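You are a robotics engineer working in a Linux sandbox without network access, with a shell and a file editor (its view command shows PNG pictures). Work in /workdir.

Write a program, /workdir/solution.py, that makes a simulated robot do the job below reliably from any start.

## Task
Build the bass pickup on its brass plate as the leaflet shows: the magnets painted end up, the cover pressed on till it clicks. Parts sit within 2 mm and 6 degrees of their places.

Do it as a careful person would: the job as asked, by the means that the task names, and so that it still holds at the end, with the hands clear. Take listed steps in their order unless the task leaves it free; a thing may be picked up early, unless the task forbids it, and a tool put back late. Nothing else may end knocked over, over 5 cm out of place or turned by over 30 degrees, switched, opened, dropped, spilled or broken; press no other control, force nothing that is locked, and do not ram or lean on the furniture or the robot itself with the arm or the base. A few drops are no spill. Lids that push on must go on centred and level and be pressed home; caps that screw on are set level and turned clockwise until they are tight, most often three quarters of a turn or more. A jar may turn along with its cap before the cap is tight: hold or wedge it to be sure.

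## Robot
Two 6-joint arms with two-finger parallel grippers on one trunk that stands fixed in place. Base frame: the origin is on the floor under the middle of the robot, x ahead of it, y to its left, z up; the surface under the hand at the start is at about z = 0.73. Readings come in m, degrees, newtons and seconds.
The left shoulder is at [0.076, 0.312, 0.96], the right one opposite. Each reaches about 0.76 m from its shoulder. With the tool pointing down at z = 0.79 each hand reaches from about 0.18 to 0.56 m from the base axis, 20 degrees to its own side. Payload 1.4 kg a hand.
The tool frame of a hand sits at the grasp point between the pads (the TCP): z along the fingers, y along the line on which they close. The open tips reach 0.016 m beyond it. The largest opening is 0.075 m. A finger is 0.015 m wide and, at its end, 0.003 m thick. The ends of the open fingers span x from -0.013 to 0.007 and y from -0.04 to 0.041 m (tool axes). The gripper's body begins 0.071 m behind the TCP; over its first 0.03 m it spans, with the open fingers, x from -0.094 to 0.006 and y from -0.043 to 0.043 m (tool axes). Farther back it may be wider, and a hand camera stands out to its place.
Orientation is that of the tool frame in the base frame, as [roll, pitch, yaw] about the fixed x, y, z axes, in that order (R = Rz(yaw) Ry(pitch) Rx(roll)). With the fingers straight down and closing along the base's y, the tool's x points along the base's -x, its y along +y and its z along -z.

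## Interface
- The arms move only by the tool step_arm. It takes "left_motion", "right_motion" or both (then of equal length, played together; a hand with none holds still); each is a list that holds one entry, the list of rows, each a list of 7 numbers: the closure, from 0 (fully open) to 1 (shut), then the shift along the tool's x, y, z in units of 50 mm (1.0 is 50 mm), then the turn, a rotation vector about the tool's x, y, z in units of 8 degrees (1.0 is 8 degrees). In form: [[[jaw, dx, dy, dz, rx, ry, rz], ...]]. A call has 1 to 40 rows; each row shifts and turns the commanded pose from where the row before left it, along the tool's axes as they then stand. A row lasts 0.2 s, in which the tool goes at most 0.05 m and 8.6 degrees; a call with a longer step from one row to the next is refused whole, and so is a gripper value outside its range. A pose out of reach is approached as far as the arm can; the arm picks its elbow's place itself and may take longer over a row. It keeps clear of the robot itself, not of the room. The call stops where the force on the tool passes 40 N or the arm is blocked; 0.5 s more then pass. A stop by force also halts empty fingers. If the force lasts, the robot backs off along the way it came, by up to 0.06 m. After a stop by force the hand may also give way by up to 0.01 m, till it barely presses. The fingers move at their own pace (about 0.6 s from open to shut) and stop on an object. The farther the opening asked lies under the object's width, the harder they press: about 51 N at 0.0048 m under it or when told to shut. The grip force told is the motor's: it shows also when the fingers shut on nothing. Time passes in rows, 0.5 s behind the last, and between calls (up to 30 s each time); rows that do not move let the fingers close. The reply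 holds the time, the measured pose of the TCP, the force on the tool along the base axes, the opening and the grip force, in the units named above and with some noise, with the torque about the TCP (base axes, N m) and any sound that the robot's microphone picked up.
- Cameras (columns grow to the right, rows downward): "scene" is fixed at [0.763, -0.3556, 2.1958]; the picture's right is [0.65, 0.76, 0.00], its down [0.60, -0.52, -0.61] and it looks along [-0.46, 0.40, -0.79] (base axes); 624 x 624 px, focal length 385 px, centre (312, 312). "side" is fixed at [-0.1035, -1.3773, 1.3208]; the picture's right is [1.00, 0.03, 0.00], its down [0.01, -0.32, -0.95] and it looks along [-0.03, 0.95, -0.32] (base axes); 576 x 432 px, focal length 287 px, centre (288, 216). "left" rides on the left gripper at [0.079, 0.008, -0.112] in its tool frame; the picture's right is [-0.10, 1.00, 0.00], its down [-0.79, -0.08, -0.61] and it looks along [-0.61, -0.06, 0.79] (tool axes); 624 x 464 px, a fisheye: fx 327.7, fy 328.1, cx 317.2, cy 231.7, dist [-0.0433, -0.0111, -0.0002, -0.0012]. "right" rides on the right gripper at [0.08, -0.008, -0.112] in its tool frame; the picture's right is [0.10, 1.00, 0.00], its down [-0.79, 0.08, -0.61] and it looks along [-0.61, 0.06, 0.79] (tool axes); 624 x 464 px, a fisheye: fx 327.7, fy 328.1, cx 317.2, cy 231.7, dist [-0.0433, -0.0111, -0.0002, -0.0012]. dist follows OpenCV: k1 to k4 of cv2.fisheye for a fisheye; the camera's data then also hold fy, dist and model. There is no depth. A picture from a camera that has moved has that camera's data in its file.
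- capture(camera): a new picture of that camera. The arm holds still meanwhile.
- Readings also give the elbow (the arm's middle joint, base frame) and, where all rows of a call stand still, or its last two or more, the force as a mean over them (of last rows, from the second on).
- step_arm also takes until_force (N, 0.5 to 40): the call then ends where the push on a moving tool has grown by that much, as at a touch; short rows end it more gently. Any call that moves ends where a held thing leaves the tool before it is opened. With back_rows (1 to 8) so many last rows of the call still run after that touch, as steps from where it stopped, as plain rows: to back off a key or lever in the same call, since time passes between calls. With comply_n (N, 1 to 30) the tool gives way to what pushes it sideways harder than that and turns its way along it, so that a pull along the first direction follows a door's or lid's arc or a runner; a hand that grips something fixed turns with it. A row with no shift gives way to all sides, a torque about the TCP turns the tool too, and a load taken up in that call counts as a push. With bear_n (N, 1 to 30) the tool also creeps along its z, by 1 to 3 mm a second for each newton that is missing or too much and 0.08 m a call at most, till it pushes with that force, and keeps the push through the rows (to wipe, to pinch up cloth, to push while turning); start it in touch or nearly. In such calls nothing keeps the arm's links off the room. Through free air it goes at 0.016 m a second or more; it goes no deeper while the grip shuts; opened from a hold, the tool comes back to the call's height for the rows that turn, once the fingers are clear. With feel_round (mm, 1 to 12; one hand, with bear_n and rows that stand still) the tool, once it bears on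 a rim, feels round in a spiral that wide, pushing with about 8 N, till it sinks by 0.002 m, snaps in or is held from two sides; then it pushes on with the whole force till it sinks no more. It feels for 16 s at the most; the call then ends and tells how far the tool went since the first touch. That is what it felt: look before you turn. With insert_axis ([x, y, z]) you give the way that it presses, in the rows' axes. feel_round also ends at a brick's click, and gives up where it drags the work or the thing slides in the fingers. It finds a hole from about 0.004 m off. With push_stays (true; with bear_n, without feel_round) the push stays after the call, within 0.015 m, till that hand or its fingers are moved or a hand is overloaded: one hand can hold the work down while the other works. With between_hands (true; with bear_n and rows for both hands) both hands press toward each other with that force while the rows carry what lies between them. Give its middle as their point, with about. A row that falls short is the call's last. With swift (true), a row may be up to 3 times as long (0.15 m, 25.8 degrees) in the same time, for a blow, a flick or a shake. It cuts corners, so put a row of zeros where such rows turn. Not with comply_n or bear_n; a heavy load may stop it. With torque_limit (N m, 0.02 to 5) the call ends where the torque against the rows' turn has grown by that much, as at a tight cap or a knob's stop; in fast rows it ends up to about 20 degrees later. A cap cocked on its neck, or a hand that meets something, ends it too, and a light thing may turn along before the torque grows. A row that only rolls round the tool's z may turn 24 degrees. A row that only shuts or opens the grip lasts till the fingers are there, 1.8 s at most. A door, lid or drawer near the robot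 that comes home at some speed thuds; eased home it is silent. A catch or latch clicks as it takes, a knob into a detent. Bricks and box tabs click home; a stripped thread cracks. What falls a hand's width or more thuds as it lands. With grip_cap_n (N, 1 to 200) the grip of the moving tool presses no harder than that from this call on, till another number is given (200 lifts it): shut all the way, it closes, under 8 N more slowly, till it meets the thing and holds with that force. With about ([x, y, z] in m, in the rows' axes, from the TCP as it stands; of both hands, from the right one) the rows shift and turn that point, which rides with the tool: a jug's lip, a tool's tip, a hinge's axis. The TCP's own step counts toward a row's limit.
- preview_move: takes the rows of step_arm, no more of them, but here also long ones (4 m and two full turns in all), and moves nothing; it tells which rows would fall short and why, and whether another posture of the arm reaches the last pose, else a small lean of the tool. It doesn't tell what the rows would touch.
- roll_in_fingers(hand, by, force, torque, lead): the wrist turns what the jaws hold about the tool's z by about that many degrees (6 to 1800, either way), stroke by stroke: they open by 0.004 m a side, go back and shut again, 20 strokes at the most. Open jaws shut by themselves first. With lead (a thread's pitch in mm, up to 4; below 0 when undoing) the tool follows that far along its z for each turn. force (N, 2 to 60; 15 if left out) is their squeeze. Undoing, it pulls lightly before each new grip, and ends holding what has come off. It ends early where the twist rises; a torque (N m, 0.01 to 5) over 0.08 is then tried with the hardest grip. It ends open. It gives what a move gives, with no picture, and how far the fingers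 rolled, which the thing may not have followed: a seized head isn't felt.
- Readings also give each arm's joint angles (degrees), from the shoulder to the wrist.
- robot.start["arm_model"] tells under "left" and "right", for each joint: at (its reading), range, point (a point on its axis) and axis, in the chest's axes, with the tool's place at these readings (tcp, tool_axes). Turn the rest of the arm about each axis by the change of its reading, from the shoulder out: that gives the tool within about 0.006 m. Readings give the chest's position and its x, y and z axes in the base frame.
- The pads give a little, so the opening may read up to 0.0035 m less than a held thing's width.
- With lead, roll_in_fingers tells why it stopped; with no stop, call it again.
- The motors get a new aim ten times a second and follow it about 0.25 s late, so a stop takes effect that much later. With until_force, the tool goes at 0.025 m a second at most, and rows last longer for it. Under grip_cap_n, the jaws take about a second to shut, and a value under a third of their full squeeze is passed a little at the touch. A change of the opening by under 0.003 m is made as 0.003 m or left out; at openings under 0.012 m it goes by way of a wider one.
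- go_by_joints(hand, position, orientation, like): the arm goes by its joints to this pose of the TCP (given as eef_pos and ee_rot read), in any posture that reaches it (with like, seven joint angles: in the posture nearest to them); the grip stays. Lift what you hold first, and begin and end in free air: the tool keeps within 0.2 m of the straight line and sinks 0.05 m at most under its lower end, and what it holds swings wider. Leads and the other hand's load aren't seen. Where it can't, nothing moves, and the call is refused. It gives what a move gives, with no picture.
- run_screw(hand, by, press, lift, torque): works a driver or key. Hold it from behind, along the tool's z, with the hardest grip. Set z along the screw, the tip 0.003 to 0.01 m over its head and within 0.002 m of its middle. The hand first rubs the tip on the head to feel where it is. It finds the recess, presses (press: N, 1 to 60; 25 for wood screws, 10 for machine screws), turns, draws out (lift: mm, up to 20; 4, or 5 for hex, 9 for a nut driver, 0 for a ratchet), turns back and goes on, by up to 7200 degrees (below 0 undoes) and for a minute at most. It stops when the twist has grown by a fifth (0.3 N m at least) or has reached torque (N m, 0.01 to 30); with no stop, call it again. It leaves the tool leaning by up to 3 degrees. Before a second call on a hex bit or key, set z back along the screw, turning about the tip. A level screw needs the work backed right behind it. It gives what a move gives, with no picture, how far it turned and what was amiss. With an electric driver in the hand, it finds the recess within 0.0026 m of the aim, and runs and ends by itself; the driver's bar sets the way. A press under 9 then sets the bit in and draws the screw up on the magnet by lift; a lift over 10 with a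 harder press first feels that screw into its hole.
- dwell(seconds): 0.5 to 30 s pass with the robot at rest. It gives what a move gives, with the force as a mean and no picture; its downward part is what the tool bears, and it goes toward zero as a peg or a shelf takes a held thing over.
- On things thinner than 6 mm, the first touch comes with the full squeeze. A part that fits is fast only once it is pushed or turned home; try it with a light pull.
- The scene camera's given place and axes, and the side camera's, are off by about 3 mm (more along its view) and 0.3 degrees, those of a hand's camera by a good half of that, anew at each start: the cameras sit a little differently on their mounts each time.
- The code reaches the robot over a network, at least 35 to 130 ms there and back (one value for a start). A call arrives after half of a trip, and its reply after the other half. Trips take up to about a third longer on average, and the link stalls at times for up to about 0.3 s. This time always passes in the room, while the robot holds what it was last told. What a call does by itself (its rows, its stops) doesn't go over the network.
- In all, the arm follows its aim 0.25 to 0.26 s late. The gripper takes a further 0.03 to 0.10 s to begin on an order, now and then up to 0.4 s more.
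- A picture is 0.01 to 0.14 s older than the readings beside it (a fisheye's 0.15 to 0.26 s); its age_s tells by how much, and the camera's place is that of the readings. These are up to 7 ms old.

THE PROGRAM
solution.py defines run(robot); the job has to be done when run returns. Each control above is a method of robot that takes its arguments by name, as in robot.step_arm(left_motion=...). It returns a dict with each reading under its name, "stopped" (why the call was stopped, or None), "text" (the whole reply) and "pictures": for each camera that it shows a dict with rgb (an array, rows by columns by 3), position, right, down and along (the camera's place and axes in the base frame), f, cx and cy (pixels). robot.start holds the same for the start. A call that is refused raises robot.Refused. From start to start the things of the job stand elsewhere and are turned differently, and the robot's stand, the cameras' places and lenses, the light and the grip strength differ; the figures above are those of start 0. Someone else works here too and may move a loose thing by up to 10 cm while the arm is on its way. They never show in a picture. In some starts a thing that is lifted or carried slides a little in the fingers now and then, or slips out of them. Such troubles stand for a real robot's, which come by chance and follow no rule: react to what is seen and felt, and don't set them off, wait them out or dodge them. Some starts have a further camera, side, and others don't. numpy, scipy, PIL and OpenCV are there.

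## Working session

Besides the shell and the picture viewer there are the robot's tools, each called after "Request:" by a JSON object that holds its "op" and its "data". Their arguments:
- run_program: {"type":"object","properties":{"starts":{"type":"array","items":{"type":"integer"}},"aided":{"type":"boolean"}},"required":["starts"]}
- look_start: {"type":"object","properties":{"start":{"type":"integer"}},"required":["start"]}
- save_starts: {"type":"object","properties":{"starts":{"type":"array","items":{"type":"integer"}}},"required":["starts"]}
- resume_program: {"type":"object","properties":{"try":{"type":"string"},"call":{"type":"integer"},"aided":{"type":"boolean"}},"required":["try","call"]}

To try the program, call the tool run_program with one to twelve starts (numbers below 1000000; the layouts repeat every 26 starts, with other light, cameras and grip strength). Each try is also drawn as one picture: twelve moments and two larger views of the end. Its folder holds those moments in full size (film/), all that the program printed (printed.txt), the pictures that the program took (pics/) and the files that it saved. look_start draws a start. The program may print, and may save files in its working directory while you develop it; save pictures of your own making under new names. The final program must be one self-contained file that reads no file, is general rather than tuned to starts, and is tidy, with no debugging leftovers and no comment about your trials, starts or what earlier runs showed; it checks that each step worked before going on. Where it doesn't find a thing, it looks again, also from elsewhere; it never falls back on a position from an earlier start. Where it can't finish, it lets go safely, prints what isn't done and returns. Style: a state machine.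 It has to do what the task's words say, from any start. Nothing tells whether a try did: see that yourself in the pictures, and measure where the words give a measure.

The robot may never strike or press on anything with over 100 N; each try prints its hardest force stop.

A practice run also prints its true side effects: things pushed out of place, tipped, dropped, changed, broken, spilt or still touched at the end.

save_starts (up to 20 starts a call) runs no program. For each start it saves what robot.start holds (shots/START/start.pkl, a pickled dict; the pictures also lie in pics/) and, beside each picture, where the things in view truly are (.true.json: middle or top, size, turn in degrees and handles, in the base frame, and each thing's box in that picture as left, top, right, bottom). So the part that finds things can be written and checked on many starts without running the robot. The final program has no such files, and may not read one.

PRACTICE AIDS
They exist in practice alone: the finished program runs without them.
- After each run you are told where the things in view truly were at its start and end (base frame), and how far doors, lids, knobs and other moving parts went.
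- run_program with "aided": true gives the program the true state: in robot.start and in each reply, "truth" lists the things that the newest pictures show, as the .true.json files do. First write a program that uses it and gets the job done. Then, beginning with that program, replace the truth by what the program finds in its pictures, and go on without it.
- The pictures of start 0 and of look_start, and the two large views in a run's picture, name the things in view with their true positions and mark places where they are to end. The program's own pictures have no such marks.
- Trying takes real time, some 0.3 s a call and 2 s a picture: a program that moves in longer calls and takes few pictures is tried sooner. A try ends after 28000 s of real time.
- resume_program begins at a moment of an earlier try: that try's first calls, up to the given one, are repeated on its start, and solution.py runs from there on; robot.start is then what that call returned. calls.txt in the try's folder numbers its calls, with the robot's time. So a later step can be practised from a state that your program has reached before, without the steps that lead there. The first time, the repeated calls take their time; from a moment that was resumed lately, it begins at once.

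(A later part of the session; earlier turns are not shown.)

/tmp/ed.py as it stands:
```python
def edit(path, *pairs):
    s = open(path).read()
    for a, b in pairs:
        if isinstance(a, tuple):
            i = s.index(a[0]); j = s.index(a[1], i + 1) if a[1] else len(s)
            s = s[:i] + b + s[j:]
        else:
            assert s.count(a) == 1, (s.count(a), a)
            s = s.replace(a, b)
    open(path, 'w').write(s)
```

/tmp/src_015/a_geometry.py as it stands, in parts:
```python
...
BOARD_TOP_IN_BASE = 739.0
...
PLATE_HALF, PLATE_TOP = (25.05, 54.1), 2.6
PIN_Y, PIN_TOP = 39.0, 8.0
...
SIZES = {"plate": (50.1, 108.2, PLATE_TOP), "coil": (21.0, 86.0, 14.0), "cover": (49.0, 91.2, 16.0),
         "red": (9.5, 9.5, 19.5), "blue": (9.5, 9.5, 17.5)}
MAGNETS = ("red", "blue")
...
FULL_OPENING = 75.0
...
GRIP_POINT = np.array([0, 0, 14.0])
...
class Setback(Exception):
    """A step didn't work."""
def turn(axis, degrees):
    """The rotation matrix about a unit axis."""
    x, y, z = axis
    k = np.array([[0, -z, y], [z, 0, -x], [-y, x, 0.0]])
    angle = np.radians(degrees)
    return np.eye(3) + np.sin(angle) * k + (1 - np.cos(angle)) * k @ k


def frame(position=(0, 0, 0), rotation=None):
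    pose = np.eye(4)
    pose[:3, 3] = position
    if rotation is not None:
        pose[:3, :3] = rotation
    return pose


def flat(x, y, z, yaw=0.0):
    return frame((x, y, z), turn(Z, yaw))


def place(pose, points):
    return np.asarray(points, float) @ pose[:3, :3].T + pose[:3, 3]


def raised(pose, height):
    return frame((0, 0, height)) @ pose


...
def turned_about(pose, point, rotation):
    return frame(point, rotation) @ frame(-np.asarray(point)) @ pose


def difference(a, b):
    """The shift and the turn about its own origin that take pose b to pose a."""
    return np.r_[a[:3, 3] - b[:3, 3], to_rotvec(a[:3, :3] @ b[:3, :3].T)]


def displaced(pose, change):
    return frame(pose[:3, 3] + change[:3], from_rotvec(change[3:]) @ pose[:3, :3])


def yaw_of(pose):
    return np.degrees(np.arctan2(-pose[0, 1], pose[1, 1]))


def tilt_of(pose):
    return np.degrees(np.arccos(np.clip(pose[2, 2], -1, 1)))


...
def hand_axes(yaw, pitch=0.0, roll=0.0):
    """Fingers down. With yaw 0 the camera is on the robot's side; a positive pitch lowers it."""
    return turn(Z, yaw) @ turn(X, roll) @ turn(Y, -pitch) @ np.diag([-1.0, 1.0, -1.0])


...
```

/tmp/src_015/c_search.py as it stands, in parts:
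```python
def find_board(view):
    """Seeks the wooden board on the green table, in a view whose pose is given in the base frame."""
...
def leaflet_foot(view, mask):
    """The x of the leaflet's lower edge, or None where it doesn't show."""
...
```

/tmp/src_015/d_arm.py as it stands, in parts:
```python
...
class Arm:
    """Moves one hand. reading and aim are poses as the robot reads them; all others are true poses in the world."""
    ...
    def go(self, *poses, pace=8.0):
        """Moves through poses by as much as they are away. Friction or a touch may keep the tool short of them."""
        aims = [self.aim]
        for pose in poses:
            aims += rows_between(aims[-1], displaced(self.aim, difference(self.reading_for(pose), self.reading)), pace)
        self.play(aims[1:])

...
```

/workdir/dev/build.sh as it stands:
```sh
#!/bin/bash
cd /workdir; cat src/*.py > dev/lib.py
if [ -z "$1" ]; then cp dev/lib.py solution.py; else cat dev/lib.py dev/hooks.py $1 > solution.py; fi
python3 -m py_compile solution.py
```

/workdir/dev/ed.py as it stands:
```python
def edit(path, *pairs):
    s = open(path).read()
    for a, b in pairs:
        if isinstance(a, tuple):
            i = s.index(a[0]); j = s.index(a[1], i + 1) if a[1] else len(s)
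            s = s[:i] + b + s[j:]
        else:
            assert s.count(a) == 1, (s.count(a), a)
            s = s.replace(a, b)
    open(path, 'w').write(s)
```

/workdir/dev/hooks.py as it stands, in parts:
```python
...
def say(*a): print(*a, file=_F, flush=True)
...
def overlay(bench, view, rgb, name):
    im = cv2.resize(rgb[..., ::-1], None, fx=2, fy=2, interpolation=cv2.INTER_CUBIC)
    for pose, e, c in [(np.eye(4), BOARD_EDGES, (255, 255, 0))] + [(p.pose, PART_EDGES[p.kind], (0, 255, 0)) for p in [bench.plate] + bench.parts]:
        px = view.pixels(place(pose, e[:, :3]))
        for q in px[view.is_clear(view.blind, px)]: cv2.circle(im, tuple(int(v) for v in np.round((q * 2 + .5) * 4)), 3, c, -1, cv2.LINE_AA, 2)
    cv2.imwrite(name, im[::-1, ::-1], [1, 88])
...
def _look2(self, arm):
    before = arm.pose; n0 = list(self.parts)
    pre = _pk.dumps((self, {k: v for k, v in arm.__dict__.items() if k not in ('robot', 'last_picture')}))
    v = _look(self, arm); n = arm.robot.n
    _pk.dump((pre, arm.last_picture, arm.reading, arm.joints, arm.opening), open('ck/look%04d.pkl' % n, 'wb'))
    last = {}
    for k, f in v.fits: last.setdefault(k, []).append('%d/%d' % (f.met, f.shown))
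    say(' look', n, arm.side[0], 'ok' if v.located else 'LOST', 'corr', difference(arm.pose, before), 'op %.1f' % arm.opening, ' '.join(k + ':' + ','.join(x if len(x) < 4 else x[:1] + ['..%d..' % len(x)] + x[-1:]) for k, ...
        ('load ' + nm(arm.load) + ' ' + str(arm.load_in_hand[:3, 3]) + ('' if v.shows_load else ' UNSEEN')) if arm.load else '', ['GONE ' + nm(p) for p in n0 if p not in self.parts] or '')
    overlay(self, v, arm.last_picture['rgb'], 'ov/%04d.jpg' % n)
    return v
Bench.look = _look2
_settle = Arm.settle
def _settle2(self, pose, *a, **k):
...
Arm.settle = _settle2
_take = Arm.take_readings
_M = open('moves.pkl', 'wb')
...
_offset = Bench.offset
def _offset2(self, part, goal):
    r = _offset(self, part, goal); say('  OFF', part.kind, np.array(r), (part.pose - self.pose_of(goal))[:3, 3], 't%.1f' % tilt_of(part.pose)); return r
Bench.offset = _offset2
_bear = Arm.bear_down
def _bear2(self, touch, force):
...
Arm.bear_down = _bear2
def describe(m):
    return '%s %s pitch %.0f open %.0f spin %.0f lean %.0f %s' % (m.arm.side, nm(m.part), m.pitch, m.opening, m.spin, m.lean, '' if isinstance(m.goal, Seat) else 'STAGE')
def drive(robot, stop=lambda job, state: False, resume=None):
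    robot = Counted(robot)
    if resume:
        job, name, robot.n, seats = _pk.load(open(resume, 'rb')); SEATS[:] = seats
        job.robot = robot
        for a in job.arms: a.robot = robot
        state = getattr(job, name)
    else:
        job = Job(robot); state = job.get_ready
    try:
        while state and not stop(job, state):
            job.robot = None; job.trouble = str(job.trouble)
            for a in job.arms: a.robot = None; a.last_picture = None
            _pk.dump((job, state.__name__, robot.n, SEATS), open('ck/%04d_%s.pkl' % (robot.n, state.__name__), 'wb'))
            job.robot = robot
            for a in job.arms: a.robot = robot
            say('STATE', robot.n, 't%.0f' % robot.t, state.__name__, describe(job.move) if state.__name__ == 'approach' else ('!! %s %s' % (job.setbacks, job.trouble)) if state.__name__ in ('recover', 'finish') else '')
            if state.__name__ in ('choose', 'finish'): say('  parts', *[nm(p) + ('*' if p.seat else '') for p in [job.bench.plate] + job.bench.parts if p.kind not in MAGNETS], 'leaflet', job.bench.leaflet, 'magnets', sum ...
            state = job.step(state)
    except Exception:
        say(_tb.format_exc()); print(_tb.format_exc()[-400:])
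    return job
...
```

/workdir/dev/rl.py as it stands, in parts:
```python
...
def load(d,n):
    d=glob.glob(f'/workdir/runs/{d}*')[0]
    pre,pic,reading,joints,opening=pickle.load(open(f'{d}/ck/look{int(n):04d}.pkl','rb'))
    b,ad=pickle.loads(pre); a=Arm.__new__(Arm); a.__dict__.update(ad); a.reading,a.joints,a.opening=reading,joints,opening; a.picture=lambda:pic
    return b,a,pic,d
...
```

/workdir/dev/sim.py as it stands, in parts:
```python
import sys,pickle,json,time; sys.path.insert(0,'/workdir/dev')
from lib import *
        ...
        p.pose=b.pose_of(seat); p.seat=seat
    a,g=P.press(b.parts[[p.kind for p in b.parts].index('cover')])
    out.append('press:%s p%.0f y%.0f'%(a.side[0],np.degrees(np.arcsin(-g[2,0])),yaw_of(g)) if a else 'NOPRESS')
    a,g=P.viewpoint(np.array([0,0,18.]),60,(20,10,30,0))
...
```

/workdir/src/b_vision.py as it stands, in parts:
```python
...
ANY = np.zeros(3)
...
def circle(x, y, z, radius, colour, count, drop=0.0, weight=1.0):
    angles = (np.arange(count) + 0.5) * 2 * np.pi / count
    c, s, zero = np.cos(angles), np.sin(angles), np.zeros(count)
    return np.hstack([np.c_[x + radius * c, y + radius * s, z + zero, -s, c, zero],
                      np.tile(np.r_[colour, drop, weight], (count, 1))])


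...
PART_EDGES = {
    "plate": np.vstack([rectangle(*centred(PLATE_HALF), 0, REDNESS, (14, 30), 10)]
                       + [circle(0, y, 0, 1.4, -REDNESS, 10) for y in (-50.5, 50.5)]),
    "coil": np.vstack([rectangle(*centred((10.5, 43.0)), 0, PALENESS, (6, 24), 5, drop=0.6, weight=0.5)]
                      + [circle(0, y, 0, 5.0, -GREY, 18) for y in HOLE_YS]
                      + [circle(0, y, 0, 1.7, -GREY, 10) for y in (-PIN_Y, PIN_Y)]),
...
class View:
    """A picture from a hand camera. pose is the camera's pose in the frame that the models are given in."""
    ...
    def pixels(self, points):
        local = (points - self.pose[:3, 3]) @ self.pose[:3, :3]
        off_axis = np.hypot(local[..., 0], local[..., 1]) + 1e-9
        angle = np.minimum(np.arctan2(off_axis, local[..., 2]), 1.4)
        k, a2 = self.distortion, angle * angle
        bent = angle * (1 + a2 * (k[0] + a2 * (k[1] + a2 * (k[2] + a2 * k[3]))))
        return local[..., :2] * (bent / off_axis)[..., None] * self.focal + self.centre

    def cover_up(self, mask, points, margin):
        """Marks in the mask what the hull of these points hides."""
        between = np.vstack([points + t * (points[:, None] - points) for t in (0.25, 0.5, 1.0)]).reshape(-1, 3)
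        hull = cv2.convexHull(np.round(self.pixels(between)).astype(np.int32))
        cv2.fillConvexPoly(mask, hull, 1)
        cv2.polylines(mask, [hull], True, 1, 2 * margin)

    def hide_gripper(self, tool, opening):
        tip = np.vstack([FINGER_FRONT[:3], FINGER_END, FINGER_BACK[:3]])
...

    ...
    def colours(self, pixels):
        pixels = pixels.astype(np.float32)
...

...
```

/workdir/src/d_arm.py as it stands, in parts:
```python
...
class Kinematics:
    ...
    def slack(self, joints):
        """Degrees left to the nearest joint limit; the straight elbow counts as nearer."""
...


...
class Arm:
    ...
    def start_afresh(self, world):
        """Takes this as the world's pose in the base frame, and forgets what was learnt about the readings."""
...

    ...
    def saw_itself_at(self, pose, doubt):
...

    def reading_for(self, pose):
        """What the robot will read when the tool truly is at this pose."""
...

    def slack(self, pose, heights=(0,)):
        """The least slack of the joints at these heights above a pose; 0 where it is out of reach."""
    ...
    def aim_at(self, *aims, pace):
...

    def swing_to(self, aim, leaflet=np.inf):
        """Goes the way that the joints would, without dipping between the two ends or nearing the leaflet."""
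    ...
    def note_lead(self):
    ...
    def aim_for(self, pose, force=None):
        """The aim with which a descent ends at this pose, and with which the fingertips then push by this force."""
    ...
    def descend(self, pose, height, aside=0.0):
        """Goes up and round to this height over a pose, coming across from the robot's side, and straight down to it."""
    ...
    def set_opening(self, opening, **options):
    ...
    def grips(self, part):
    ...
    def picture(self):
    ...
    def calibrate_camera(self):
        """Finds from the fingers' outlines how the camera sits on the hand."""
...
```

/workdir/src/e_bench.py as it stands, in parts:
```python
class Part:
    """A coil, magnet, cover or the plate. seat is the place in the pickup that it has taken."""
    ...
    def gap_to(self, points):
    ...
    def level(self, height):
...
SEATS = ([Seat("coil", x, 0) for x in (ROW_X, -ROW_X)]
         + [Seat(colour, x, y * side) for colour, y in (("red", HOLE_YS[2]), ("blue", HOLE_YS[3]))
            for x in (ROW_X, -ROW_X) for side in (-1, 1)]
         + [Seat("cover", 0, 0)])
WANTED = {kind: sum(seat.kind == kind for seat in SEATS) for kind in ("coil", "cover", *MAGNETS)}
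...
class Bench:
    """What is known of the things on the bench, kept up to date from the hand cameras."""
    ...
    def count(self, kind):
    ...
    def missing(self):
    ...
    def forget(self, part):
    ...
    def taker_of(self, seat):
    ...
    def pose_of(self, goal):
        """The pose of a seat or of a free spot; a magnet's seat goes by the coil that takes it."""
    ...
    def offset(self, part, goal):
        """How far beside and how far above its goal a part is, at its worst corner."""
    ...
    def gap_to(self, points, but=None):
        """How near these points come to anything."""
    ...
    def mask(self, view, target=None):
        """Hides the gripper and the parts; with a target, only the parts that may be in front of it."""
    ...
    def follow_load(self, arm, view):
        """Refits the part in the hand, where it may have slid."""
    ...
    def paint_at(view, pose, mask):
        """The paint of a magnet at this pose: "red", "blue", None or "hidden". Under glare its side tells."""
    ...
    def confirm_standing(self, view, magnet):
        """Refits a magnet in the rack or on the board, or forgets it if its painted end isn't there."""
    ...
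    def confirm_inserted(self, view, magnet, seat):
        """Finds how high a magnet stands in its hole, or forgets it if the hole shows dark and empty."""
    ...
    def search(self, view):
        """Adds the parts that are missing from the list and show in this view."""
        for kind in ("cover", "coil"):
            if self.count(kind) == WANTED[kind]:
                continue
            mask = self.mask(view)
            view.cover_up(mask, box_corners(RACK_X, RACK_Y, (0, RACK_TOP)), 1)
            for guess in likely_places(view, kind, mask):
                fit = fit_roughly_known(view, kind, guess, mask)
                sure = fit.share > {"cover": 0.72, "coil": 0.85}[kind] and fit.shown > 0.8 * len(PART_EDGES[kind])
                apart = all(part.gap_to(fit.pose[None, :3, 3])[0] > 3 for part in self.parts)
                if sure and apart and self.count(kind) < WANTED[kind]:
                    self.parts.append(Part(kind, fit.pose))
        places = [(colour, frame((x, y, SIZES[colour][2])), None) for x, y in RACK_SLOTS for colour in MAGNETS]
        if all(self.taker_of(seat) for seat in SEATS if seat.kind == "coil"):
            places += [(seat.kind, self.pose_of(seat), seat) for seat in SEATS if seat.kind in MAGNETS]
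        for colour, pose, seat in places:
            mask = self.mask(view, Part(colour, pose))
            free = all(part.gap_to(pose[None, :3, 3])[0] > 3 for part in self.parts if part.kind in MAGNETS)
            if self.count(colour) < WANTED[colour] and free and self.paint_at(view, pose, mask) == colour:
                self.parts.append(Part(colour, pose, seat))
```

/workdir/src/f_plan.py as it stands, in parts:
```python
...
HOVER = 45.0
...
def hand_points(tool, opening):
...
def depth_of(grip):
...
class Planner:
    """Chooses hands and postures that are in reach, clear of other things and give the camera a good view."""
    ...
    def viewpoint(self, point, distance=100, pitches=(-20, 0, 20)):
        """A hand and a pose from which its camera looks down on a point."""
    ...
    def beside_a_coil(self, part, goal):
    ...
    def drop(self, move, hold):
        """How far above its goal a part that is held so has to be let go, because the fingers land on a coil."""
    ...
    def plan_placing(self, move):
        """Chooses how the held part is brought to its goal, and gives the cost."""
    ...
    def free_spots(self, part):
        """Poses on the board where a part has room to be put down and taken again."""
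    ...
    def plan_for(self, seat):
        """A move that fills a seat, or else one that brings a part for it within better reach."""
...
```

```bash
cd /workdir && cat > /tmp/p2.py <<'EOF'
import sys; sys.path.insert(0, '/workdir/dev')
from ed import edit
edit('src/e_bench.py',
(('''        for colour, pose, seat in places:''', None), '''        for colour, pose, seat in places:
            if self.count(colour) < WANTED[colour] and self.gap_to(pose[None, :3, 3]) > 3:
                if self.paint_at(view, pose, view.blind if seat else self.mask(view)) == colour:
                    self.parts.append(Part(colour, pose, seat))


'''))
EOF
python3 /tmp/p2.py
cat > src/g_job.py <<'EOF'
CARRY_HEIGHT = 32.0
SQUEEZES = {"coil": 30, "cover": 22, "red": 40, "blue": 40}
PRESS_FORCES = {"coil": (7,), "cover": (12, 20, 28, 36), "red": (3,), "blue": (3,)}
OVERVIEWS = [(430, 110, 940, 15), (400, 40, 960, 25), (440, 200, 950, 10), (380, 150, 980, 30)]
SEARCH_POINTS = [(0, -190), (90, -170), (-90, -170), (90, 0), (90, 150), (-90, 150), (-90, 0), (0, 130), (0, 0),
                 (0, -290), (0, 270), (-170, -200), (-170, 0), (-170, 200), (130, -280), (130, 260)]
PATIENCE = 8


def between_pads(in_hand, hold):
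    """The nearest pose of a part in the hand that the flat pads allow."""
    across = in_hand[:3, :3] @ hold[:3, 1]
    squared = displaced(in_hand, np.r_[0, 0, 0, np.degrees(np.cross(across, Y))])
    squared[1, 3] = 0
    return squared


class Job:
    """The state machine. Each state is a method that returns the next state; a Setback leads to recover."""

    def __init__(self, robot):
        self.robot = robot
        self.arms = [Arm(robot, side) for side in ("right", "left")]
        self.bench = Bench()
        self.planner = Planner(self.arms, self.bench)
        self.working = self.move = self.proud = self.trouble = None
        self.board_known = self.inspected = self.clicked = False
        self.setbacks = self.most_seated = 0

    def run(self):
        state = self.get_ready
        while state:
            state = self.step(state)

    def step(self, state):
        try:
            return state()
        except (Setback, self.robot.Refused, np.linalg.LinAlgError) as trouble:
            self.trouble = trouble
            self.setbacks += 1
            if state == self.finish:
                return self.report
            return self.recover if self.setbacks <= PATIENCE else self.finish

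    # Moves that several states share.

    def use(self, arm):
        if self.working not in (None, arm):
            self.park(self.working)
        self.working = arm

    def rise(self, arm, height=CARRY_HEIGHT):
        """Lifts the hand and its load to this height, drawing in where straight up is out of reach."""
        for _ in range(3):
            points = hand_points(arm.pose, arm.opening)
            if arm.load:
                points = np.vstack([points, place(arm.pose @ arm.load_in_hand, arm.load.outline)])
            lift = height - points[:, 2].min()
            if lift < 4:
                return
            outward = place(inv(arm.world), arm.kinematics.points[0]) - arm.pose[:3, 3]
            outward = outward * (-1, -1, 0) / norm(outward[:2])
            poses = [frame((lift + 3) * (Z + slant * outward)) @ arm.pose for slant in (0, -0.4, 0.4, -1)]
            arm.go(next((pose for pose in poses if arm.slack(pose) > 0), poses[0]), pace=10)

    def park(self, arm):
        self.rise(arm, 40)
        arm.swing_to(frame((280, arm.outward * 340, 890), hand_axes(0, -10)), self.bench.leaflet)
        self.working = None

    def travel(self, arm, pose):
        self.use(arm)
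        self.rise(arm)
        arm.swing_to(arm.reading_for(pose), self.bench.leaflet)

    def look(self, arm, at_pickup=False):
        """Looks, and checks that the load is still held and the board in its place."""
        for _ in range(2):
            view = self.bench.look(arm)
            if arm.load and not arm.grips(arm.load):
                raise Setback(f"the {arm.load.kind} part slipped out")
            if view.located or not (at_pickup or view.misses_board):
                return view
        self.board_known = False
        raise Setback("the board isn't where it was")

    def look_from(self, arm, pose):
        self.travel(arm, pose)
        arm.set_opening(FULL_OPENING)
        return self.look(arm)

    def rehearse(self, arm, pose, at_pickup=True):
        """Descends to a pose in free air and looks, to learn what the next descent has to allow for."""
        arm.descend(pose, 10)
        view = self.look(arm, at_pickup)
        arm.note_lead()
        return view

    def held_at(self, height, lean=0.0, ahead=0.0):
        """The tool's pose with the load this high above its goal, tipped about its foot and shifted the way it leans."""
        move = self.move
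        goal = raised(self.bench.pose_of(move.goal), height) @ flat(0, 0, 0, move.spin)
        tool = goal @ inv(move.arm.load_in_hand)
        forward = np.sign(move.lean) * np.cross(tool[:3, 1], Z)
        return frame(ahead * forward) @ turned_about(tool, goal[:3, 3] - move.part.size[2] * Z, turn(tool[:3, 1], lean))

    def load_offset(self):
        self.look(self.move.arm, at_pickup=True)
        return self.bench.offset(self.move.part, self.move.goal)

    # The states.

    def get_ready(self):
        for arm in self.arms:
            arm.swing_to(frame((280, arm.outward * 340, 890), hand_axes(0, -10)))
        for arm in self.arms:
            if not arm.calibrate_camera():
                arm.swing_to(frame((380, arm.outward * 240, 900), hand_axes(0, 0)))
                arm.calibrate_camera()
        return self.find_kit

    def find_kit(self):
        """Finds the board with each hand's camera, and whatever else shows from there."""
        bench, world, leaflet = self.bench, None, np.inf
        loads = [arm.load for arm in self.arms]
        bench.parts = [part for part in bench.parts if part.seat or part.kind in MAGNETS or part in loads]
        for arm in sorted(self.arms, key=lambda arm: bool(arm.load)):
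            self.use(arm)
            for x, y, z, pitch in OVERVIEWS:
                arm.swing_to(frame((x, arm.outward * y, z), hand_axes(0, pitch)))
                view = View(arm.picture(), arm.reading @ arm.mount)
                view.hide_gripper(arm.reading, arm.opening)
                if arm.load:
                    view.cover_up(view.blind, place(arm.reading @ arm.load_in_hand, arm.load.outline), 4)
                fit = find_board(view)
                if fit:
                    break
            else:
                raise Setback("the kit's board doesn't show")
            world = flat(*fit.pose[:2, 3], BOARD_TOP_IN_BASE, yaw_of(fit.pose)) if world is None else world
            view.pose = inv(fit.pose) @ view.pose
            arm.start_afresh(world)
            arm.saw_itself_at(view.pose @ inv(arm.mount), 1.0)
            bench.search(view)
            bench.leaflet = leaflet = min(leaflet, leaflet_foot(view, bench.mask(view)) or np.inf)
        self.board_known = True
        return self.choose

    def survey(self):
        """Looks for missing parts, first where one was last seen."""
        last = self.bench.last_loss
        points = SEARCH_POINTS if last is None else [last] + sorted(SEARCH_POINTS, key=lambda p: norm(p - last))
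        for x, y in points:
            arm, pose = self.planner.viewpoint(np.array([x, y, 10.0]))
            if arm:
                view = self.look_from(arm, pose)
                if view.located:
                    self.bench.search(view)
            if not self.bench.missing():
                return self.choose
        self.setbacks += 2
        raise Setback("not found: " + ", ".join(self.bench.missing()))

    def choose(self):
        """Picks the next step of the leaflet."""
        free = [seat for seat in SEATS if not self.bench.taker_of(seat)]
        if len(SEATS) - len(free) > self.most_seated:
            self.most_seated, self.setbacks, self.planner.failures = len(SEATS) - len(free), 0, []
        if self.clicked:
            return self.finish
        if not self.board_known:
            return self.find_kit
        if self.working and self.working.load:
            return self.place_anew
        if self.proud or not free:
            return self.press
        if self.bench.missing():
            return self.survey
        if free[0].kind == "cover" and not self.inspected:
            return self.inspect
        self.move = self.planner.plan_for(free[0])
        if not self.move:
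            for part in [part for part in self.bench.parts if part.kind == free[0].kind and not part.seat]:
                self.bench.forget(part)
            raise Setback(f"no way to take the {free[0].kind} part")
        return self.approach

    def approach(self):
        """Comes down over the part, and plans anew if it doesn't lie as expected."""
        move = self.move
        arm, part, planned = move.arm, move.part, move.part.pose
        self.travel(arm, raised(part.pose @ move.pick, HOVER))
        arm.set_opening(move.opening)
        for close in (False, True):
            view = self.rehearse(arm, self.over_part(), at_pickup=False) if close else self.look(arm)
            if part.kind in MAGNETS and view.located:
                self.bench.confirm_standing(view, part)
            change = difference(part.pose, planned)
            if part not in self.bench.parts or norm(change[:3]) > 6 or norm(change[3:]) > 6:
                self.setbacks += 0.5
                self.bench.search(view)
                return self.choose if self.setbacks <= PATIENCE else self.finish
        return self.surround

    def over_part(self):
        """The pose straight over the pick at which the fingers are just clear of the part and its neighbours."""
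        pick = self.move.part.pose @ self.move.pick
        lift = depth_of(self.move.hold) + 6
        while lift < HOVER - 15 and self.bench.gap_to(hand_points(raised(pick, lift), self.move.opening)) < 5:
            lift += 2
        return raised(pick, lift)

    def surround(self):
        """Brings the open fingers down on either side of the part."""
        move = self.move
        arm, part = move.arm, move.part
        for _ in range(4):
            pick = raised(part.pose @ move.pick, 1.2)
            arm.descend(pick, (self.over_part() - pick)[2, 3] + 2)
            self.look(arm)
            miss = difference(arm.pose @ frame(GRIP_POINT), part.pose @ move.pick @ frame(GRIP_POINT))
            if part not in self.bench.parts or norm(miss[:2]) > 7:
                break
            if norm(miss[:2]) < 2.0 and miss[2] < 4.5:
                return self.grasp
            self.rehearse(arm, self.over_part(), at_pickup=False)
        raise Setback(f"the {part.kind} part isn't between the fingers")

    def grasp(self):
        """Shuts the fingers. The arm settles as they move, so the grip is measured and, if need be, made again."""
        move = self.move
        arm, part, depth = move.arm, move.part, depth_of(move.hold)
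        for _ in range(7):
            arm.set_opening(0, grip_cap_n=SQUEEZES[part.kind])
            view = self.bench.look(arm)
            in_hand = between_pads(inv(arm.pose) @ part.pose, move.hold)
            excess = depth_of(inv(in_hand)) - depth
            if part in self.bench.parts and arm.grips(part) and abs(excess) < min(0.4 * depth, 2.8):
                arm.load, arm.load_in_hand = part, in_hand
                self.bench.follow_load(arm, view)
                arm.go(raised(arm.pose, 14), pace=3)
                return self.carry
            arm.set_opening(move.opening)
            if part not in self.bench.parts or not 0.5 < abs(excess) < 8:
                break
            arm.aim_at(raised(arm.aim, 0.8 * excess), pace=3)
        raise Setback(f"the grip on the {part.kind} part is amiss")

    def carry(self):
        move = self.move
        self.rise(move.arm)
        self.look(move.arm)
        self.travel(move.arm, self.held_at(CARRY_HEIGHT))
        self.look(move.arm, at_pickup=True)
        if not isinstance(move.goal, Seat):
            return self.set_down
        return self.insert_magnet if move.part.kind in MAGNETS else self.lower_into_place

    def set_down(self):
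        arm = self.move.arm
        self.rehearse(arm, self.held_at(6))
        arm.descend(self.held_at(-1.5), 20)
        return self.release

    def lower_into_place(self):
        """Lowers a coil onto its pins or the cover over the coils, starting over wherever it catches."""
        move = self.move
        arm, part = move.arm, move.part
        entry, height = (PIN_TOP - PLATE_TOP, 7.5) if part.kind == "coil" else (SIZES["coil"][2], 11)
        aside = 4 * self.planner.beside_a_coil(part, move.goal)
        for _ in range(8):
            self.rehearse(arm, frame(-aside * X) @ self.held_at(entry + 3))
            arm.descend(self.held_at(entry - 4.5), height, aside)
            beside, above = self.load_offset()
            if beside < 1.6 and above > 2 and (part.kind == "coil" or above < entry - 1.5):
                end = self.held_at(self.planner.drop(move, inv(arm.load_in_hand)))
                arm.aim_at(arm.aim_for(end, -1.0 * Z), pace=2)
                beside, above = self.load_offset()
            if beside < 1.3 and above < 4.6:
                return self.release
        raise Setback(f"the {part.kind} doesn't go into place")

    def insert_magnet(self):
        """Dips the tipped magnet's edge into the hole, draws it to the hole's far side, rights it and lowers it."""
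        move = self.move
        arm, entry, lean = move.arm, SIZES["coil"][2], move.lean
        for start in (-2.5, -4.0, -1.5, -3.0, -2.5):
            self.rehearse(arm, self.held_at(entry + 4, lean, start))
            arm.descend(self.held_at(entry - 1.5, lean, start), 10)
            forward = (self.held_at(0, ahead=1) - self.held_at(0))[:3, 3]
            home = arm.aim_for(self.held_at(self.planner.drop(move, inv(arm.load_in_hand))), -0.6 * Z)
            arm.aim_at(arm.aim_for(self.held_at(entry - 1.5, lean, start), -1.2 * Z),
                       arm.aim_for(self.held_at(entry - 1.5, lean), 2 * forward - 1.2 * Z),
                       arm.aim_for(self.held_at(entry - 2), 2 * forward - 1.5 * Z), home, pace=2.5)
            beside, above = self.load_offset()
            if beside < 2.5 and entry - 3.5 < above < entry - 0.7:
                arm.aim_at(raised(home, -3), pace=2)
                beside, above = self.load_offset()
            if beside < 2.5 and above < entry - 3.5:
                return self.release
            arm.go(raised(arm.pose, 16), pace=4)
        raise Setback(f"a {move.part.kind} magnet doesn't go into its hole")

    def release(self):
        move = self.move
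        arm, part = move.arm, move.part
        arm.set_opening(move.release)
        arm.load = None
        part.pose, part.seen_from = self.bench.pose_of(move.goal).copy(), np.inf
        seated = isinstance(move.goal, Seat)
        if seated and part.kind == "cover":
            part.seat = move.goal
        arm.go(raised(arm.pose, 24), pace=5)
        view = self.look(arm)
        if seated and not part.seat:
            self.judge(view, part, move.goal)
        return self.choose

    def judge(self, view, part, seat):
        """Takes a coil or magnet as seated, or as needing a press, if this view shows it at its seat."""
        if part.kind in MAGNETS and view.located:
            self.bench.confirm_inserted(view, part, seat)
        if part not in self.bench.parts:
            raise Setback(f"the {part.kind} part doesn't show at its place")
        beside, above = self.bench.offset(part, seat)
        if part.kind == "coil" and (beside > 2.0 or above > 7.0):
            raise Setback("a coil is off its pins")
        if above > (1.4 if part.kind == "coil" else 2.2):
            self.proud = (part, seat)
        else:
            part.seat = seat
            part.level(self.bench.pose_of(seat)[2, 3])

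    def inspect(self):
        """Checks from the side that every magnet is down in its hole, before the cover hides them."""
        arm, pose = self.planner.viewpoint(np.array([0, 0, 18.0]), 60, (20, 10, 30, 0))
        if arm:
            view = self.look_from(arm, pose)
            for magnet in [part for part in self.bench.parts if part.kind in MAGNETS]:
                seat, magnet.seat = magnet.seat, None
                self.judge(view, magnet, seat)
                if self.proud:
                    return self.choose
        self.inspected = True
        return self.choose

    def press(self):
        """Presses a part that stands proud, or else the cover, with the shut fingertips: harder until it clicks."""
        part, seat = self.proud or (self.bench.taker_of(SEATS[-1]), SEATS[-1])
        self.move = move = self.planner.press(part)
        if not move:
            raise Setback(f"no way to press the {part.kind} part")
        arm = move.arm
        self.travel(arm, raised(part.pose @ move.hold, 30))
        arm.set_opening(0, grip_cap_n=10)
        self.look(arm, at_pickup=True)
        self.rehearse(arm, raised(part.pose @ move.hold, 10))
        arm.descend(part.pose @ move.hold, 14)
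        touch, arm.heard_click = arm.aim, False
        try:
            for aim in [arm.aim_for(part.pose @ move.hold, -force * Z) for force in PRESS_FORCES[part.kind]]:
                if not arm.heard_click:
                    arm.aim_at(aim, aim, aim, pace=8)
        finally:
            self.clicked = part.kind == "cover" and arm.heard_click
        arm.aim_at(touch, raised(touch, 34), pace=8)
        if part.kind == "cover":
            if not self.clicked:
                raise Setback("the cover hasn't clicked")
            return self.choose
        arm.set_opening(60)
        self.proud = None
        self.judge(self.look(arm), part, seat)
        if self.proud:
            raise Setback(f"the {part.kind} part isn't home")
        return self.choose

    def recover(self):
        """Gets clear after a setback, and notes the posture that failed."""
        arm = self.working
        if self.move and self.move not in self.planner.failures:
            self.planner.failures.append(self.move)
        if arm and arm.load and not arm.grips(arm.load):
            self.bench.forget(arm.load)
            self.bench.last_loss, arm.load = arm.pose[:2, 3], None
        if arm and (self.board_known or self.bench.parts):
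            self.rise(arm)
        return self.choose

    def place_anew(self):
        """Takes a part that is still in the hand on to its goal or, after repeated failures, to a free spot."""
        move = self.move
        self.look(move.arm)
        move.hold = inv(move.arm.load_in_hand)
        spots = list(self.planner.free_spots(move.part))
        for goal in [move.goal, *spots] if self.setbacks < 3 else [*spots, move.goal]:
            move.goal = goal
            if self.planner.plan_placing(move) < np.inf:
                return self.carry
        return self.finish

    def finish(self):
        """Puts down what is still held, and takes the hands away."""
        arm = self.working
        if arm and arm.load:
            outline = place(arm.pose @ arm.load_in_hand, arm.load.outline)
            arm.go(raised(arm.pose, -self.bench.gap_to(outline, but=arm.load)), pace=3)
            arm.set_opening(arm.load.size[0] + 8)
            arm.load = None
        if arm:
            self.park(arm)
        return self.report

    def report(self):
        undone = [f"a {seat.kind} part isn't in place" for seat in SEATS if not self.bench.taker_of(seat)]
        if self.clicked:
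            print("The pickup is built, and its cover has clicked.")
        else:
            print(f"Not done: {'; '.join(undone) or 'the cover is on but not pressed home'} ({self.trouble}).")


def run(robot):
    Job(robot).run()
EOF
cat > /tmp/p3.py <<'EOF'
import sys; sys.path.insert(0, '/workdir/dev')
from ed import edit
edit('dev/hooks.py',
("+ ('' if v.shows_load else ' UNSEEN'))", ")"),
(('_settle = Arm.settle', '_take = Arm'), '''_desc = Arm.descend
def _desc2(self, pose, *a, **k):
    self.wanted = pose; _desc(self, pose, *a, **k)
Arm.descend = _desc2
'''),
("    overlay(self, v, arm.last_picture", """    if getattr(arm, 'wanted', None) is not None:
        g = frame(GRIP_POINT); say('  MISS', difference(arm.pose @ g, arm.wanted @ g), 'lead', difference(arm.aim, arm.reading)[:3]); arm.wanted = None
    overlay(self, v, arm.last_picture"""),
(('_bear = Arm.bear_down', 'def describe'), '''_aim = Arm.aim_at
def _aim2(self, *aims, pace):
    self.wanted = None; _aim(self, *aims, pace=pace)
    if abs(self.force[2]) > 7: say('  FORCE', self.robot.n, self.force, difference(self.aim, self.reading))
Arm.aim_at = _aim2
_bp = between_pads
def between_pads(in_hand, hold):
    r = _bp(in_hand, hold); say('  DEPTH %.1f of %.1f' % (depth_of(inv(r)), depth_of(hold))); return r
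'''),
('def drive(robot, stop=lambda job, state: False, resume=None):', 'def drive(robot, stop=lambda job, state: False, resume=None, cap=1000):'),
('while state and not stop(job, state):', 'while state and not stop(job, state) and robot.t < cap:'),
("""    r = _offset(self, part, goal); say(""", """    r = _offset(self, part, goal)
    if part in self.parts: say("""),
("'t%.1f' % tilt_of(part.pose)); return r", "'t%.1f' % tilt_of(part.pose))\n    return r"),
)
edit('dev/sim.py', ('''    a,g=P.press(b.parts[[p.kind for p in b.parts].index('cover')])
''', '''    m=P.press(b.parts[[p.kind for p in b.parts].index('cover')]); a,g=(m.arm,m.hold) if m else (None,None)
'''))
EOF
python3 /tmp/p3.py && dev/build.sh dev/r1.py && cat dev/r1.py && (python3 dev/sim.py 0 1 2 3 4 5 6 7 8 9 10 11 12 > /tmp/s1.txt & python3 dev/sim.py 13 14 15 16 17 18 19 20 21 22 23 24 25 > /tmp/s2.txt; wait; cat /tmp/s1.txt /tmp/s2.txt)
```

```text
def run(robot):
    drive(robot)
0 (550, -50) rp42s26/10 rp-24s30/11 rp36+s18/25 rp42+s19/28 rp42+s19/33 lp36+s29/18 rp36+s22/26 lp36+s36/17 rp42+s14/34 lp36+s27/21 rp36s38/11 press:r p28 y30 insp:r p20 y30 29s
1 (500, 0) rp42s18/20 rp20s36/12 lp-24-s26/11 lp-24-s26/13 lp-24-s14/13 lp-24-s16/15 lp-24-s24/9 lp-24-s29/15 lp-24-s15/11 lp-24-s18/17 rp28s21/15 press:r p20 y30 insp:r p20 y30 19s
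2 (500, -50) rp-24r6s13/9 rp-24s25/9 rp-24-s9/18 rp36+s22/32 rp36+s23/36 lp-24-s16/9 rp-24+s9/17 lp-24-s26/10 rp36+s19/38 lp-24-s15/11 rp-24s39/9 press:r p-0 y-75 insp:r p20 y30 23s
3 (500, -100) lp42r12s6/10 rp-24s22/15 rp-24+s11/18 rp-24+s8/18 rp-24+s10/23 rp36+s16/38 rp-24+s17/19 rp-24-s9/17 rp-24+s6/24 rp36+s21/37 rp-16s22/14 press:r p-0 y90 insp:r p20 y30 21s
4 (500, 50) lp-24s23/10 rp28s45/10 lp-24-s26/15 lp-24-s27/16 lp-24+s16/19 lp-24-s23/21 lp-24-s26/14 lp-24+s26/17 lp-24+s20/16 lp-24+s24/22 lp28s15/20 press:l p-0 y75 insp:l p20 y-30 15s
5 (500, 100) lp20s14/18 lp-24s5/15 lp-24-s24/15 lp-24+s27/18 lp-24+s22/16 lp-24+s24/23 lp-24-s29/17 lp-24+s31/19 lp-24-s22/18 lp-24+s25/24 lp-24s17/16 press:l p-0 y-90 insp:l p20 y-30 11s
6 (550, 50) lp42s15/10 rp42s16/6 lp-24-s15/3 lp28+s34/18 lp-24-s10/10 lp-24-s14/8 lp36+s36/22 lp-24-s23/3 lp-24-s14/5 lp-24-s15/10 lp42s24/13 press:l p28 y-30 insp:l p20 y-30 23s
7 (550, 100) lp-24r12s8/11 NONE lp-24-s21/11 lp-24-s25/7 lp-24-s16/12 lp-24+s12/11 lp-24-s22/11 lp-24-s23/9 lp-24-s16/14 lp-24+s15/11 lp36s17/14 press:l p-8 y90 insp:l p20 y-30 40s
8 (500, -50) rp-24s8/10 rp-24s22/9 rp-24-s9/18 rp36+s22/32 rp36+s23/37 lp-24-s16/9 rp-24+s9/17 lp-24-s26/10 rp36+s19/38 lp-24-s15/11 rp-24s34/9 press:r p-0 y-75 insp:r p20 y30 23s
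9 (500, -100) rp-24s11/16 rp-24s26/15 rp-24+s12/18 rp-24+s8/18 rp-24+s10/23 rp36+s16/38 rp-24+s17/19 rp-24-s9/16 rp-24+s6/24 rp36+s21/37 rp-24s33/16 press:r p-0 y90 insp:r p20 y30 17s
10 (500, -100) rp20s20/18 rp0s23/14 rp-24+s12/18 rp-24+s8/18 rp-24+s10/23 rp36+s16/38 rp-24+s17/19 rp-24-s9/16 rp-24+s6/24 rp36+s21/37 rp-24s33/16 press:r p-0 y90 insp:r p20 y30 18s
11 (550, 0) lp-24s38/3 rp42s19/13 lp36+s35/18 lp36+s37/21 lp36+s25/22 lp-24-s16/3 rp42+s21/27 lp36+s38/23 lp36+s28/20 lp-24-s12/6 rp-24s24/5 press:r p28 y30 insp:r p30 y30 27s
12 (500, 50) lp-24s8/10 rp36s32/16 lp-24-s26/15 lp-24-s27/16 lp-24+s16/19 lp-24-s23/21 lp-24-s26/14 lp-24+s26/17 lp-24+s20/16 lp-24+s24/22 lp28s15/20 press:l p-0 y75 insp:l p20 y-30 15s
13 (500, -100) rp-24s12/16 rp-24s35/15 rp-24+s11/18 rp-24+s8/18 rp-24+s10/23 rp36+s16/38 rp-24+s17/19 rp-24-s9/17 rp-24+s6/24 rp36+s21/37 rp-8s19/11 press:r p-0 y90 insp:r p20 y30 18s
14 (550, 50) lp-24s6/9 rp42s7/8 lp-24-s15/3 lp28+s34/18 lp-24-s10/10 lp-24-s14/8 lp36+s36/22 lp-24-s23/3 lp-24-s14/5 lp-24-s15/9 rp42s40/5 press:l p28 y-30 insp:l p20 y-30 24s
15 (550, 0) lp42s46/5 rp-24s16/5 lp36+s35/18 lp36+s37/21 lp36+s25/22 lp-24-s16/3 rp42+s21/27 lp36+s38/23 lp36+s28/20 lp-24-s12/6 rp42s46/9 press:l p28 y-30 insp:l p30 y-30 28s
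16 (550, 0) lp-24r18s5/5 rp42s33/13 lp36+s35/18 lp36+s37/21 lp36+s25/22 lp-24-s16/3 rp42+s21/27 lp36+s38/23 lp36+s28/20 lp-24-s12/6 rp-24s29/5 press:l p28 y-30 insp:l p30 y-30 25s
17 (550, 0) lp42r18s5/7 rp-24s8/5 lp36+s35/18 lp36+s37/21 lp36+s25/22 lp-24-s16/3 rp42+s21/27 lp36+s38/23 lp36+s28/20 lp-24-s12/6 rp42s36/9 press:l p28 y-30 insp:l p30 y-30 29s
18 (500, 0) rp42r18s10/20 rp20s14/12 lp-24-s26/11 lp-24-s26/13 lp-24-s14/13 lp-24-s16/15 lp-24-s24/9 lp-24-s29/15 lp-24-s15/11 lp-24-s18/17 rp28s28/15 press:l p20 y-30 insp:l p20 y-30 22s
19 (500, -50) rp-24r12s7/10 rp10s24/13 rp-24-s9/18 rp36+s22/32 rp36+s23/36 lp-24-s16/9 rp-24+s9/17 lp-24-s26/10 rp36+s19/38 lp-24-s15/11 rp-24s39/9 press:r p-0 y-75 insp:r p20 y30 27s
20 (550, -50) rp42s31/10 rp36s39/14 rp36+s18/25 rp42+s19/28 rp42+s19/33 lp36+s29/18 rp36+s22/26 lp36+s36/17 rp42+s14/34 lp36+s27/21 rp-24s25/11 press:r p28 y30 insp:r p20 y30 28s
21 (500, -100) rp-24s8/16 rp-24s26/15 rp-24+s12/18 rp-24+s8/18 rp-24+s10/23 rp36+s16/38 rp-24+s17/19 rp-24-s9/16 rp-24+s6/24 rp36+s21/37 rp-24s29/16 press:r p-0 y90 insp:r p20 y30 17s
22 (550, 0) rp42s10/5 rp-24s13/5 lp36+s35/18 lp36+s37/21 lp36+s25/22 lp-24-s16/3 rp42+s21/27 lp36+s38/23 lp36+s28/20 lp-24-s12/6 rp-24s25/5 press:l p28 y-30 insp:l p30 y-30 25s
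23 (500, 50) rp42s35/15 rp36s46/16 lp-24-s26/15 lp-24-s27/17 lp-24+s16/19 lp-24-s23/21 lp-24-s26/14 lp-24+s26/17 lp-24+s20/16 lp-24+s24/22 lp28s13/20 press:l p-0 y75 insp:l p20 y-30 16s
24 (500, 50) lp36s16/21 rp36s34/16 lp-24-s26/15 lp-24-s27/16 lp-24+s16/19 lp-24-s23/21 lp-24-s26/14 lp-24+s26/17 lp-24+s20/16 lp-24+s24/22 rp36s48/14 press:l p-0 y75 insp:l p20 y-30 17s
25 (500, 0) lp42s12/20 rp28s24/17 lp-24-s26/11 lp-24-s26/13 lp-24-s14/13 lp-24-s16/15 lp-24-s24/9 lp-24-s29/15 lp-24-s15/11 lp-24-s18/17 rp28s34/15 press:r p20 y30 insp:r p20 y30 20s
```

```bash
cd /workdir && python3 - <<'EOF'
import sys; sys.path.insert(0, '/workdir/dev')
from ed import edit
edit('src/g_job.py', ("aside = 4 * self.planner.beside_a_coil(part, move.goal)", "aside = -4 * np.sign(move.goal.on_plate[0, 3]) * self.planner.beside_a_coil(part, move.goal)"))
EOF
dev/build.sh dev/r1.py; cat > dev/t13.py <<'EOF'
import sys; sys.path.insert(0,'/workdir/dev')
from rl import *
import re
for run in sys.argv[1:]:
    log=open(glob.glob(f'/workdir/runs/{run}*')[0]+'/log.txt').read().split('\n')
    ns=[int(log[i+1].split()[1]) for i,l in enumerate(log[:-1]) if l.startswith('STATE') and l.split()[3] in('release','inspect') and log[i+1].startswith(' look')]
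    for n in ns:
        b,a,pic,d=load(run,n); v=b.look(a); out=[]
        for m in [p for p in b.parts if p.kind in MAGNETS and abs(p.pose[1,3])<40]:
            seat=m.seat or min((s for s in SEATS if s.kind==m.kind),key=lambda s:norm(b.pose_of(s)[:3,3]-m.pose[:3,3]))
            home=b.pose_of(seat); b.confirm_inserted(v,m,seat)
            out.append('GONE' if m not in b.parts else '%s%.1f'%(m.kind[0],m.pose[2,3]-home[2,3]) if norm(m.pose-home)>0 else m.kind[0]+'?'+str(b.paint_at(v,home,v.blind))[0])
        print(run,n,v.located,*out)
EOF
python3 dev/t13.py 015_start0 015_start4 015_start9 015_start11
```

```text
015_start0 62 True
015_start0 201 True
015_start0 320 True
015_start0 404 True r-0.2
015_start0 482 True r-0.3 r-0.4
015_start0 569 True r-0.1 r-0.0 r-0.1
015_start4 91 True
015_start4 246 True
015_start4 287 True
015_start4 330 True r-0.0
015_start4 361 True r0.5 r-0.4
015_start4 401 True r0.3 r-0.1 r-0.6
015_start4 447 True r0.2 r-0.8 r0.7 r0.3
015_start4 482 True b0.8 r?r r0.1 r-0.2 r?h
015_start4 541 True b-0.6 r-0.0 r0.1 b-0.6 r-0.6 r0.1
015_start4 579 True b-0.2 r0.5 r0.2 b-0.3 r-0.7 b-0.5 r-0.8
015_start4 620 True b-0.4 r-0.1 r-0.5 b-0.7 r0.6 b-0.3 b-0.4 r0.7
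015_start4 624 True b?b r-0.4 r?r b?b r-0.1 b?b b?b r-0.1
015_start9 65 True
015_start9 162 True
015_start9 228 True r-0.1
015_start9 286 True r-0.3 r-0.1
015_start9 331 True r-0.1 r-0.0 r-0.5
015_start11 81 True
015_start11 287 True
015_start11 504 True
015_start11 571 True
015_start11 656 True r-0.2
015_start11 729 True r-0.2 r-0.0
015_start11 800 True r?h r-0.0 r-0.0
015_start11 878 True r-0.4 r-0.1 r0.1 r0.1
015_start11 931 True b?b r-0.4 r?r r-0.0 r-0.1
015_start11 994 True b?b r?r r?r b?b r0.0 r?r
015_start11 1048 True b?h r?r r?r b?b r-0.0 b?b r-0.2
015_start11 1095 True b-0.7 r-0.7 r-0.4 b-0.4 r0.5 b0.1 b-0.2 r0.7
015_start11 1099 True b?b r?r r?r b?b GONE b?b b?N GONE
```

```bash
cd /workdir && cat dev/z.py; python3 - <<'EOF'
import sys; sys.path.insert(0,'/workdir/dev')
from rl import *
ims=[]
for run,n in (('015_start11',1099),('015_start4',624)):
    b,a,pic,d=load(run,n); v=b.look(a)
    c=v.pixels(np.array([[0,0,18.]]))[0].astype(int)
    im=cv2.resize(pic['rgb'][...,::-1],None,fx=4,fy=4,interpolation=cv2.INTER_CUBIC)
    for s in SEATS[2:10]:
        h=b.pose_of(s)
        for q in v.pixels(place(h,PART_EDGES['red'][:,:3])): cv2.circle(im,tuple(int(t) for t in q*4+1.5),1,(0,255,0),-1)
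        hole=v.pixels(place(h,circle(0,0,14-SIZES[s.kind][2],2.5,ANY,8)[:,:3]))
        top=v.pixels(place(h,circle(0,0,-1,2,ANY,8)[:,:3]))
        print(s.kind,v.colours(top[None]).mean(1),v.colours(hole[None]).mean(1))
    im=cv2.getRectSubPix(im,(640,520),tuple(float(t) for t in c*4)); ims.append(im[::-1,::-1])
cv2.imwrite('/tmp/p.png',np.hstack(ims))
EOF
```

```text
"""zoomed crops round the grip"""
import sys,cv2,numpy as np,glob
d=glob.glob(f'/workdir/runs/{sys.argv[1]}*')[0]; half=int(sys.argv[2]); cols=int(sys.argv[3]); ims=[]
for n in sys.argv[4:]:
    im=cv2.imread(f'{d}/ov/{int(n):04d}.jpg'); cy,cx=530,612
    im=cv2.resize(im[max(cy-half,0):cy+half,cx-half:cx+half],(480,480),interpolation=cv2.INTER_CUBIC); cv2.putText(im,n,(5,25),0,.8,(255,255,255),2); ims.append(im)
while len(ims)%cols: ims.append(ims[0]*0)
cv2.imwrite('/tmp/p.png',np.vstack([np.hstack(ims[i:i+cols]) for i in range(0,len(ims),cols)]))
red [[177.4   74.64  52.16]] [[103.18  35.02  18.99]]
red [[182.26  82.07  60.34]] [[107.36  37.72  22.33]]
red [[174.46  78.4   54.41]] [[96.77 33.64 18.84]]
red [[186.58  93.03  65.12]] [[99.2  38.28 22.31]]
blue [[ 79.9   84.41 105.67]] [[56.91 58.64 71.83]]
blue [[104.19 101.86 117.62]] [[76.   77.6  93.83]]
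blue [[ 82.33  85.89 109.02]] [[57.82 61.71 80.06]]
blue [[128.36 118.06 126.5 ]] [[ 93.64  90.14 102.91]]
red [[206.39  92.71  72.14]] [[116.29  41.04  26.03]]
red [[214.77 106.16  84.08]] [[130.35  49.39  34.01]]
red [[206.19  99.32  76.28]] [[109.57  40.62  26.8 ]]
red [[215.55 117.79  91.81]] [[128.92  49.21  34.11]]
blue [[ 89.6  100.47 137.2 ]] [[53.68 60.84 81.59]]
blue [[116.7  128.02 168.09]] [[ 85.04  94.05 126.03]]
blue [[101.04 111.49 148.27]] [[68.21 75.58 99.37]]
blue [[144.03 144.24 170.88]] [[103.73 109.88 141.32]]
```

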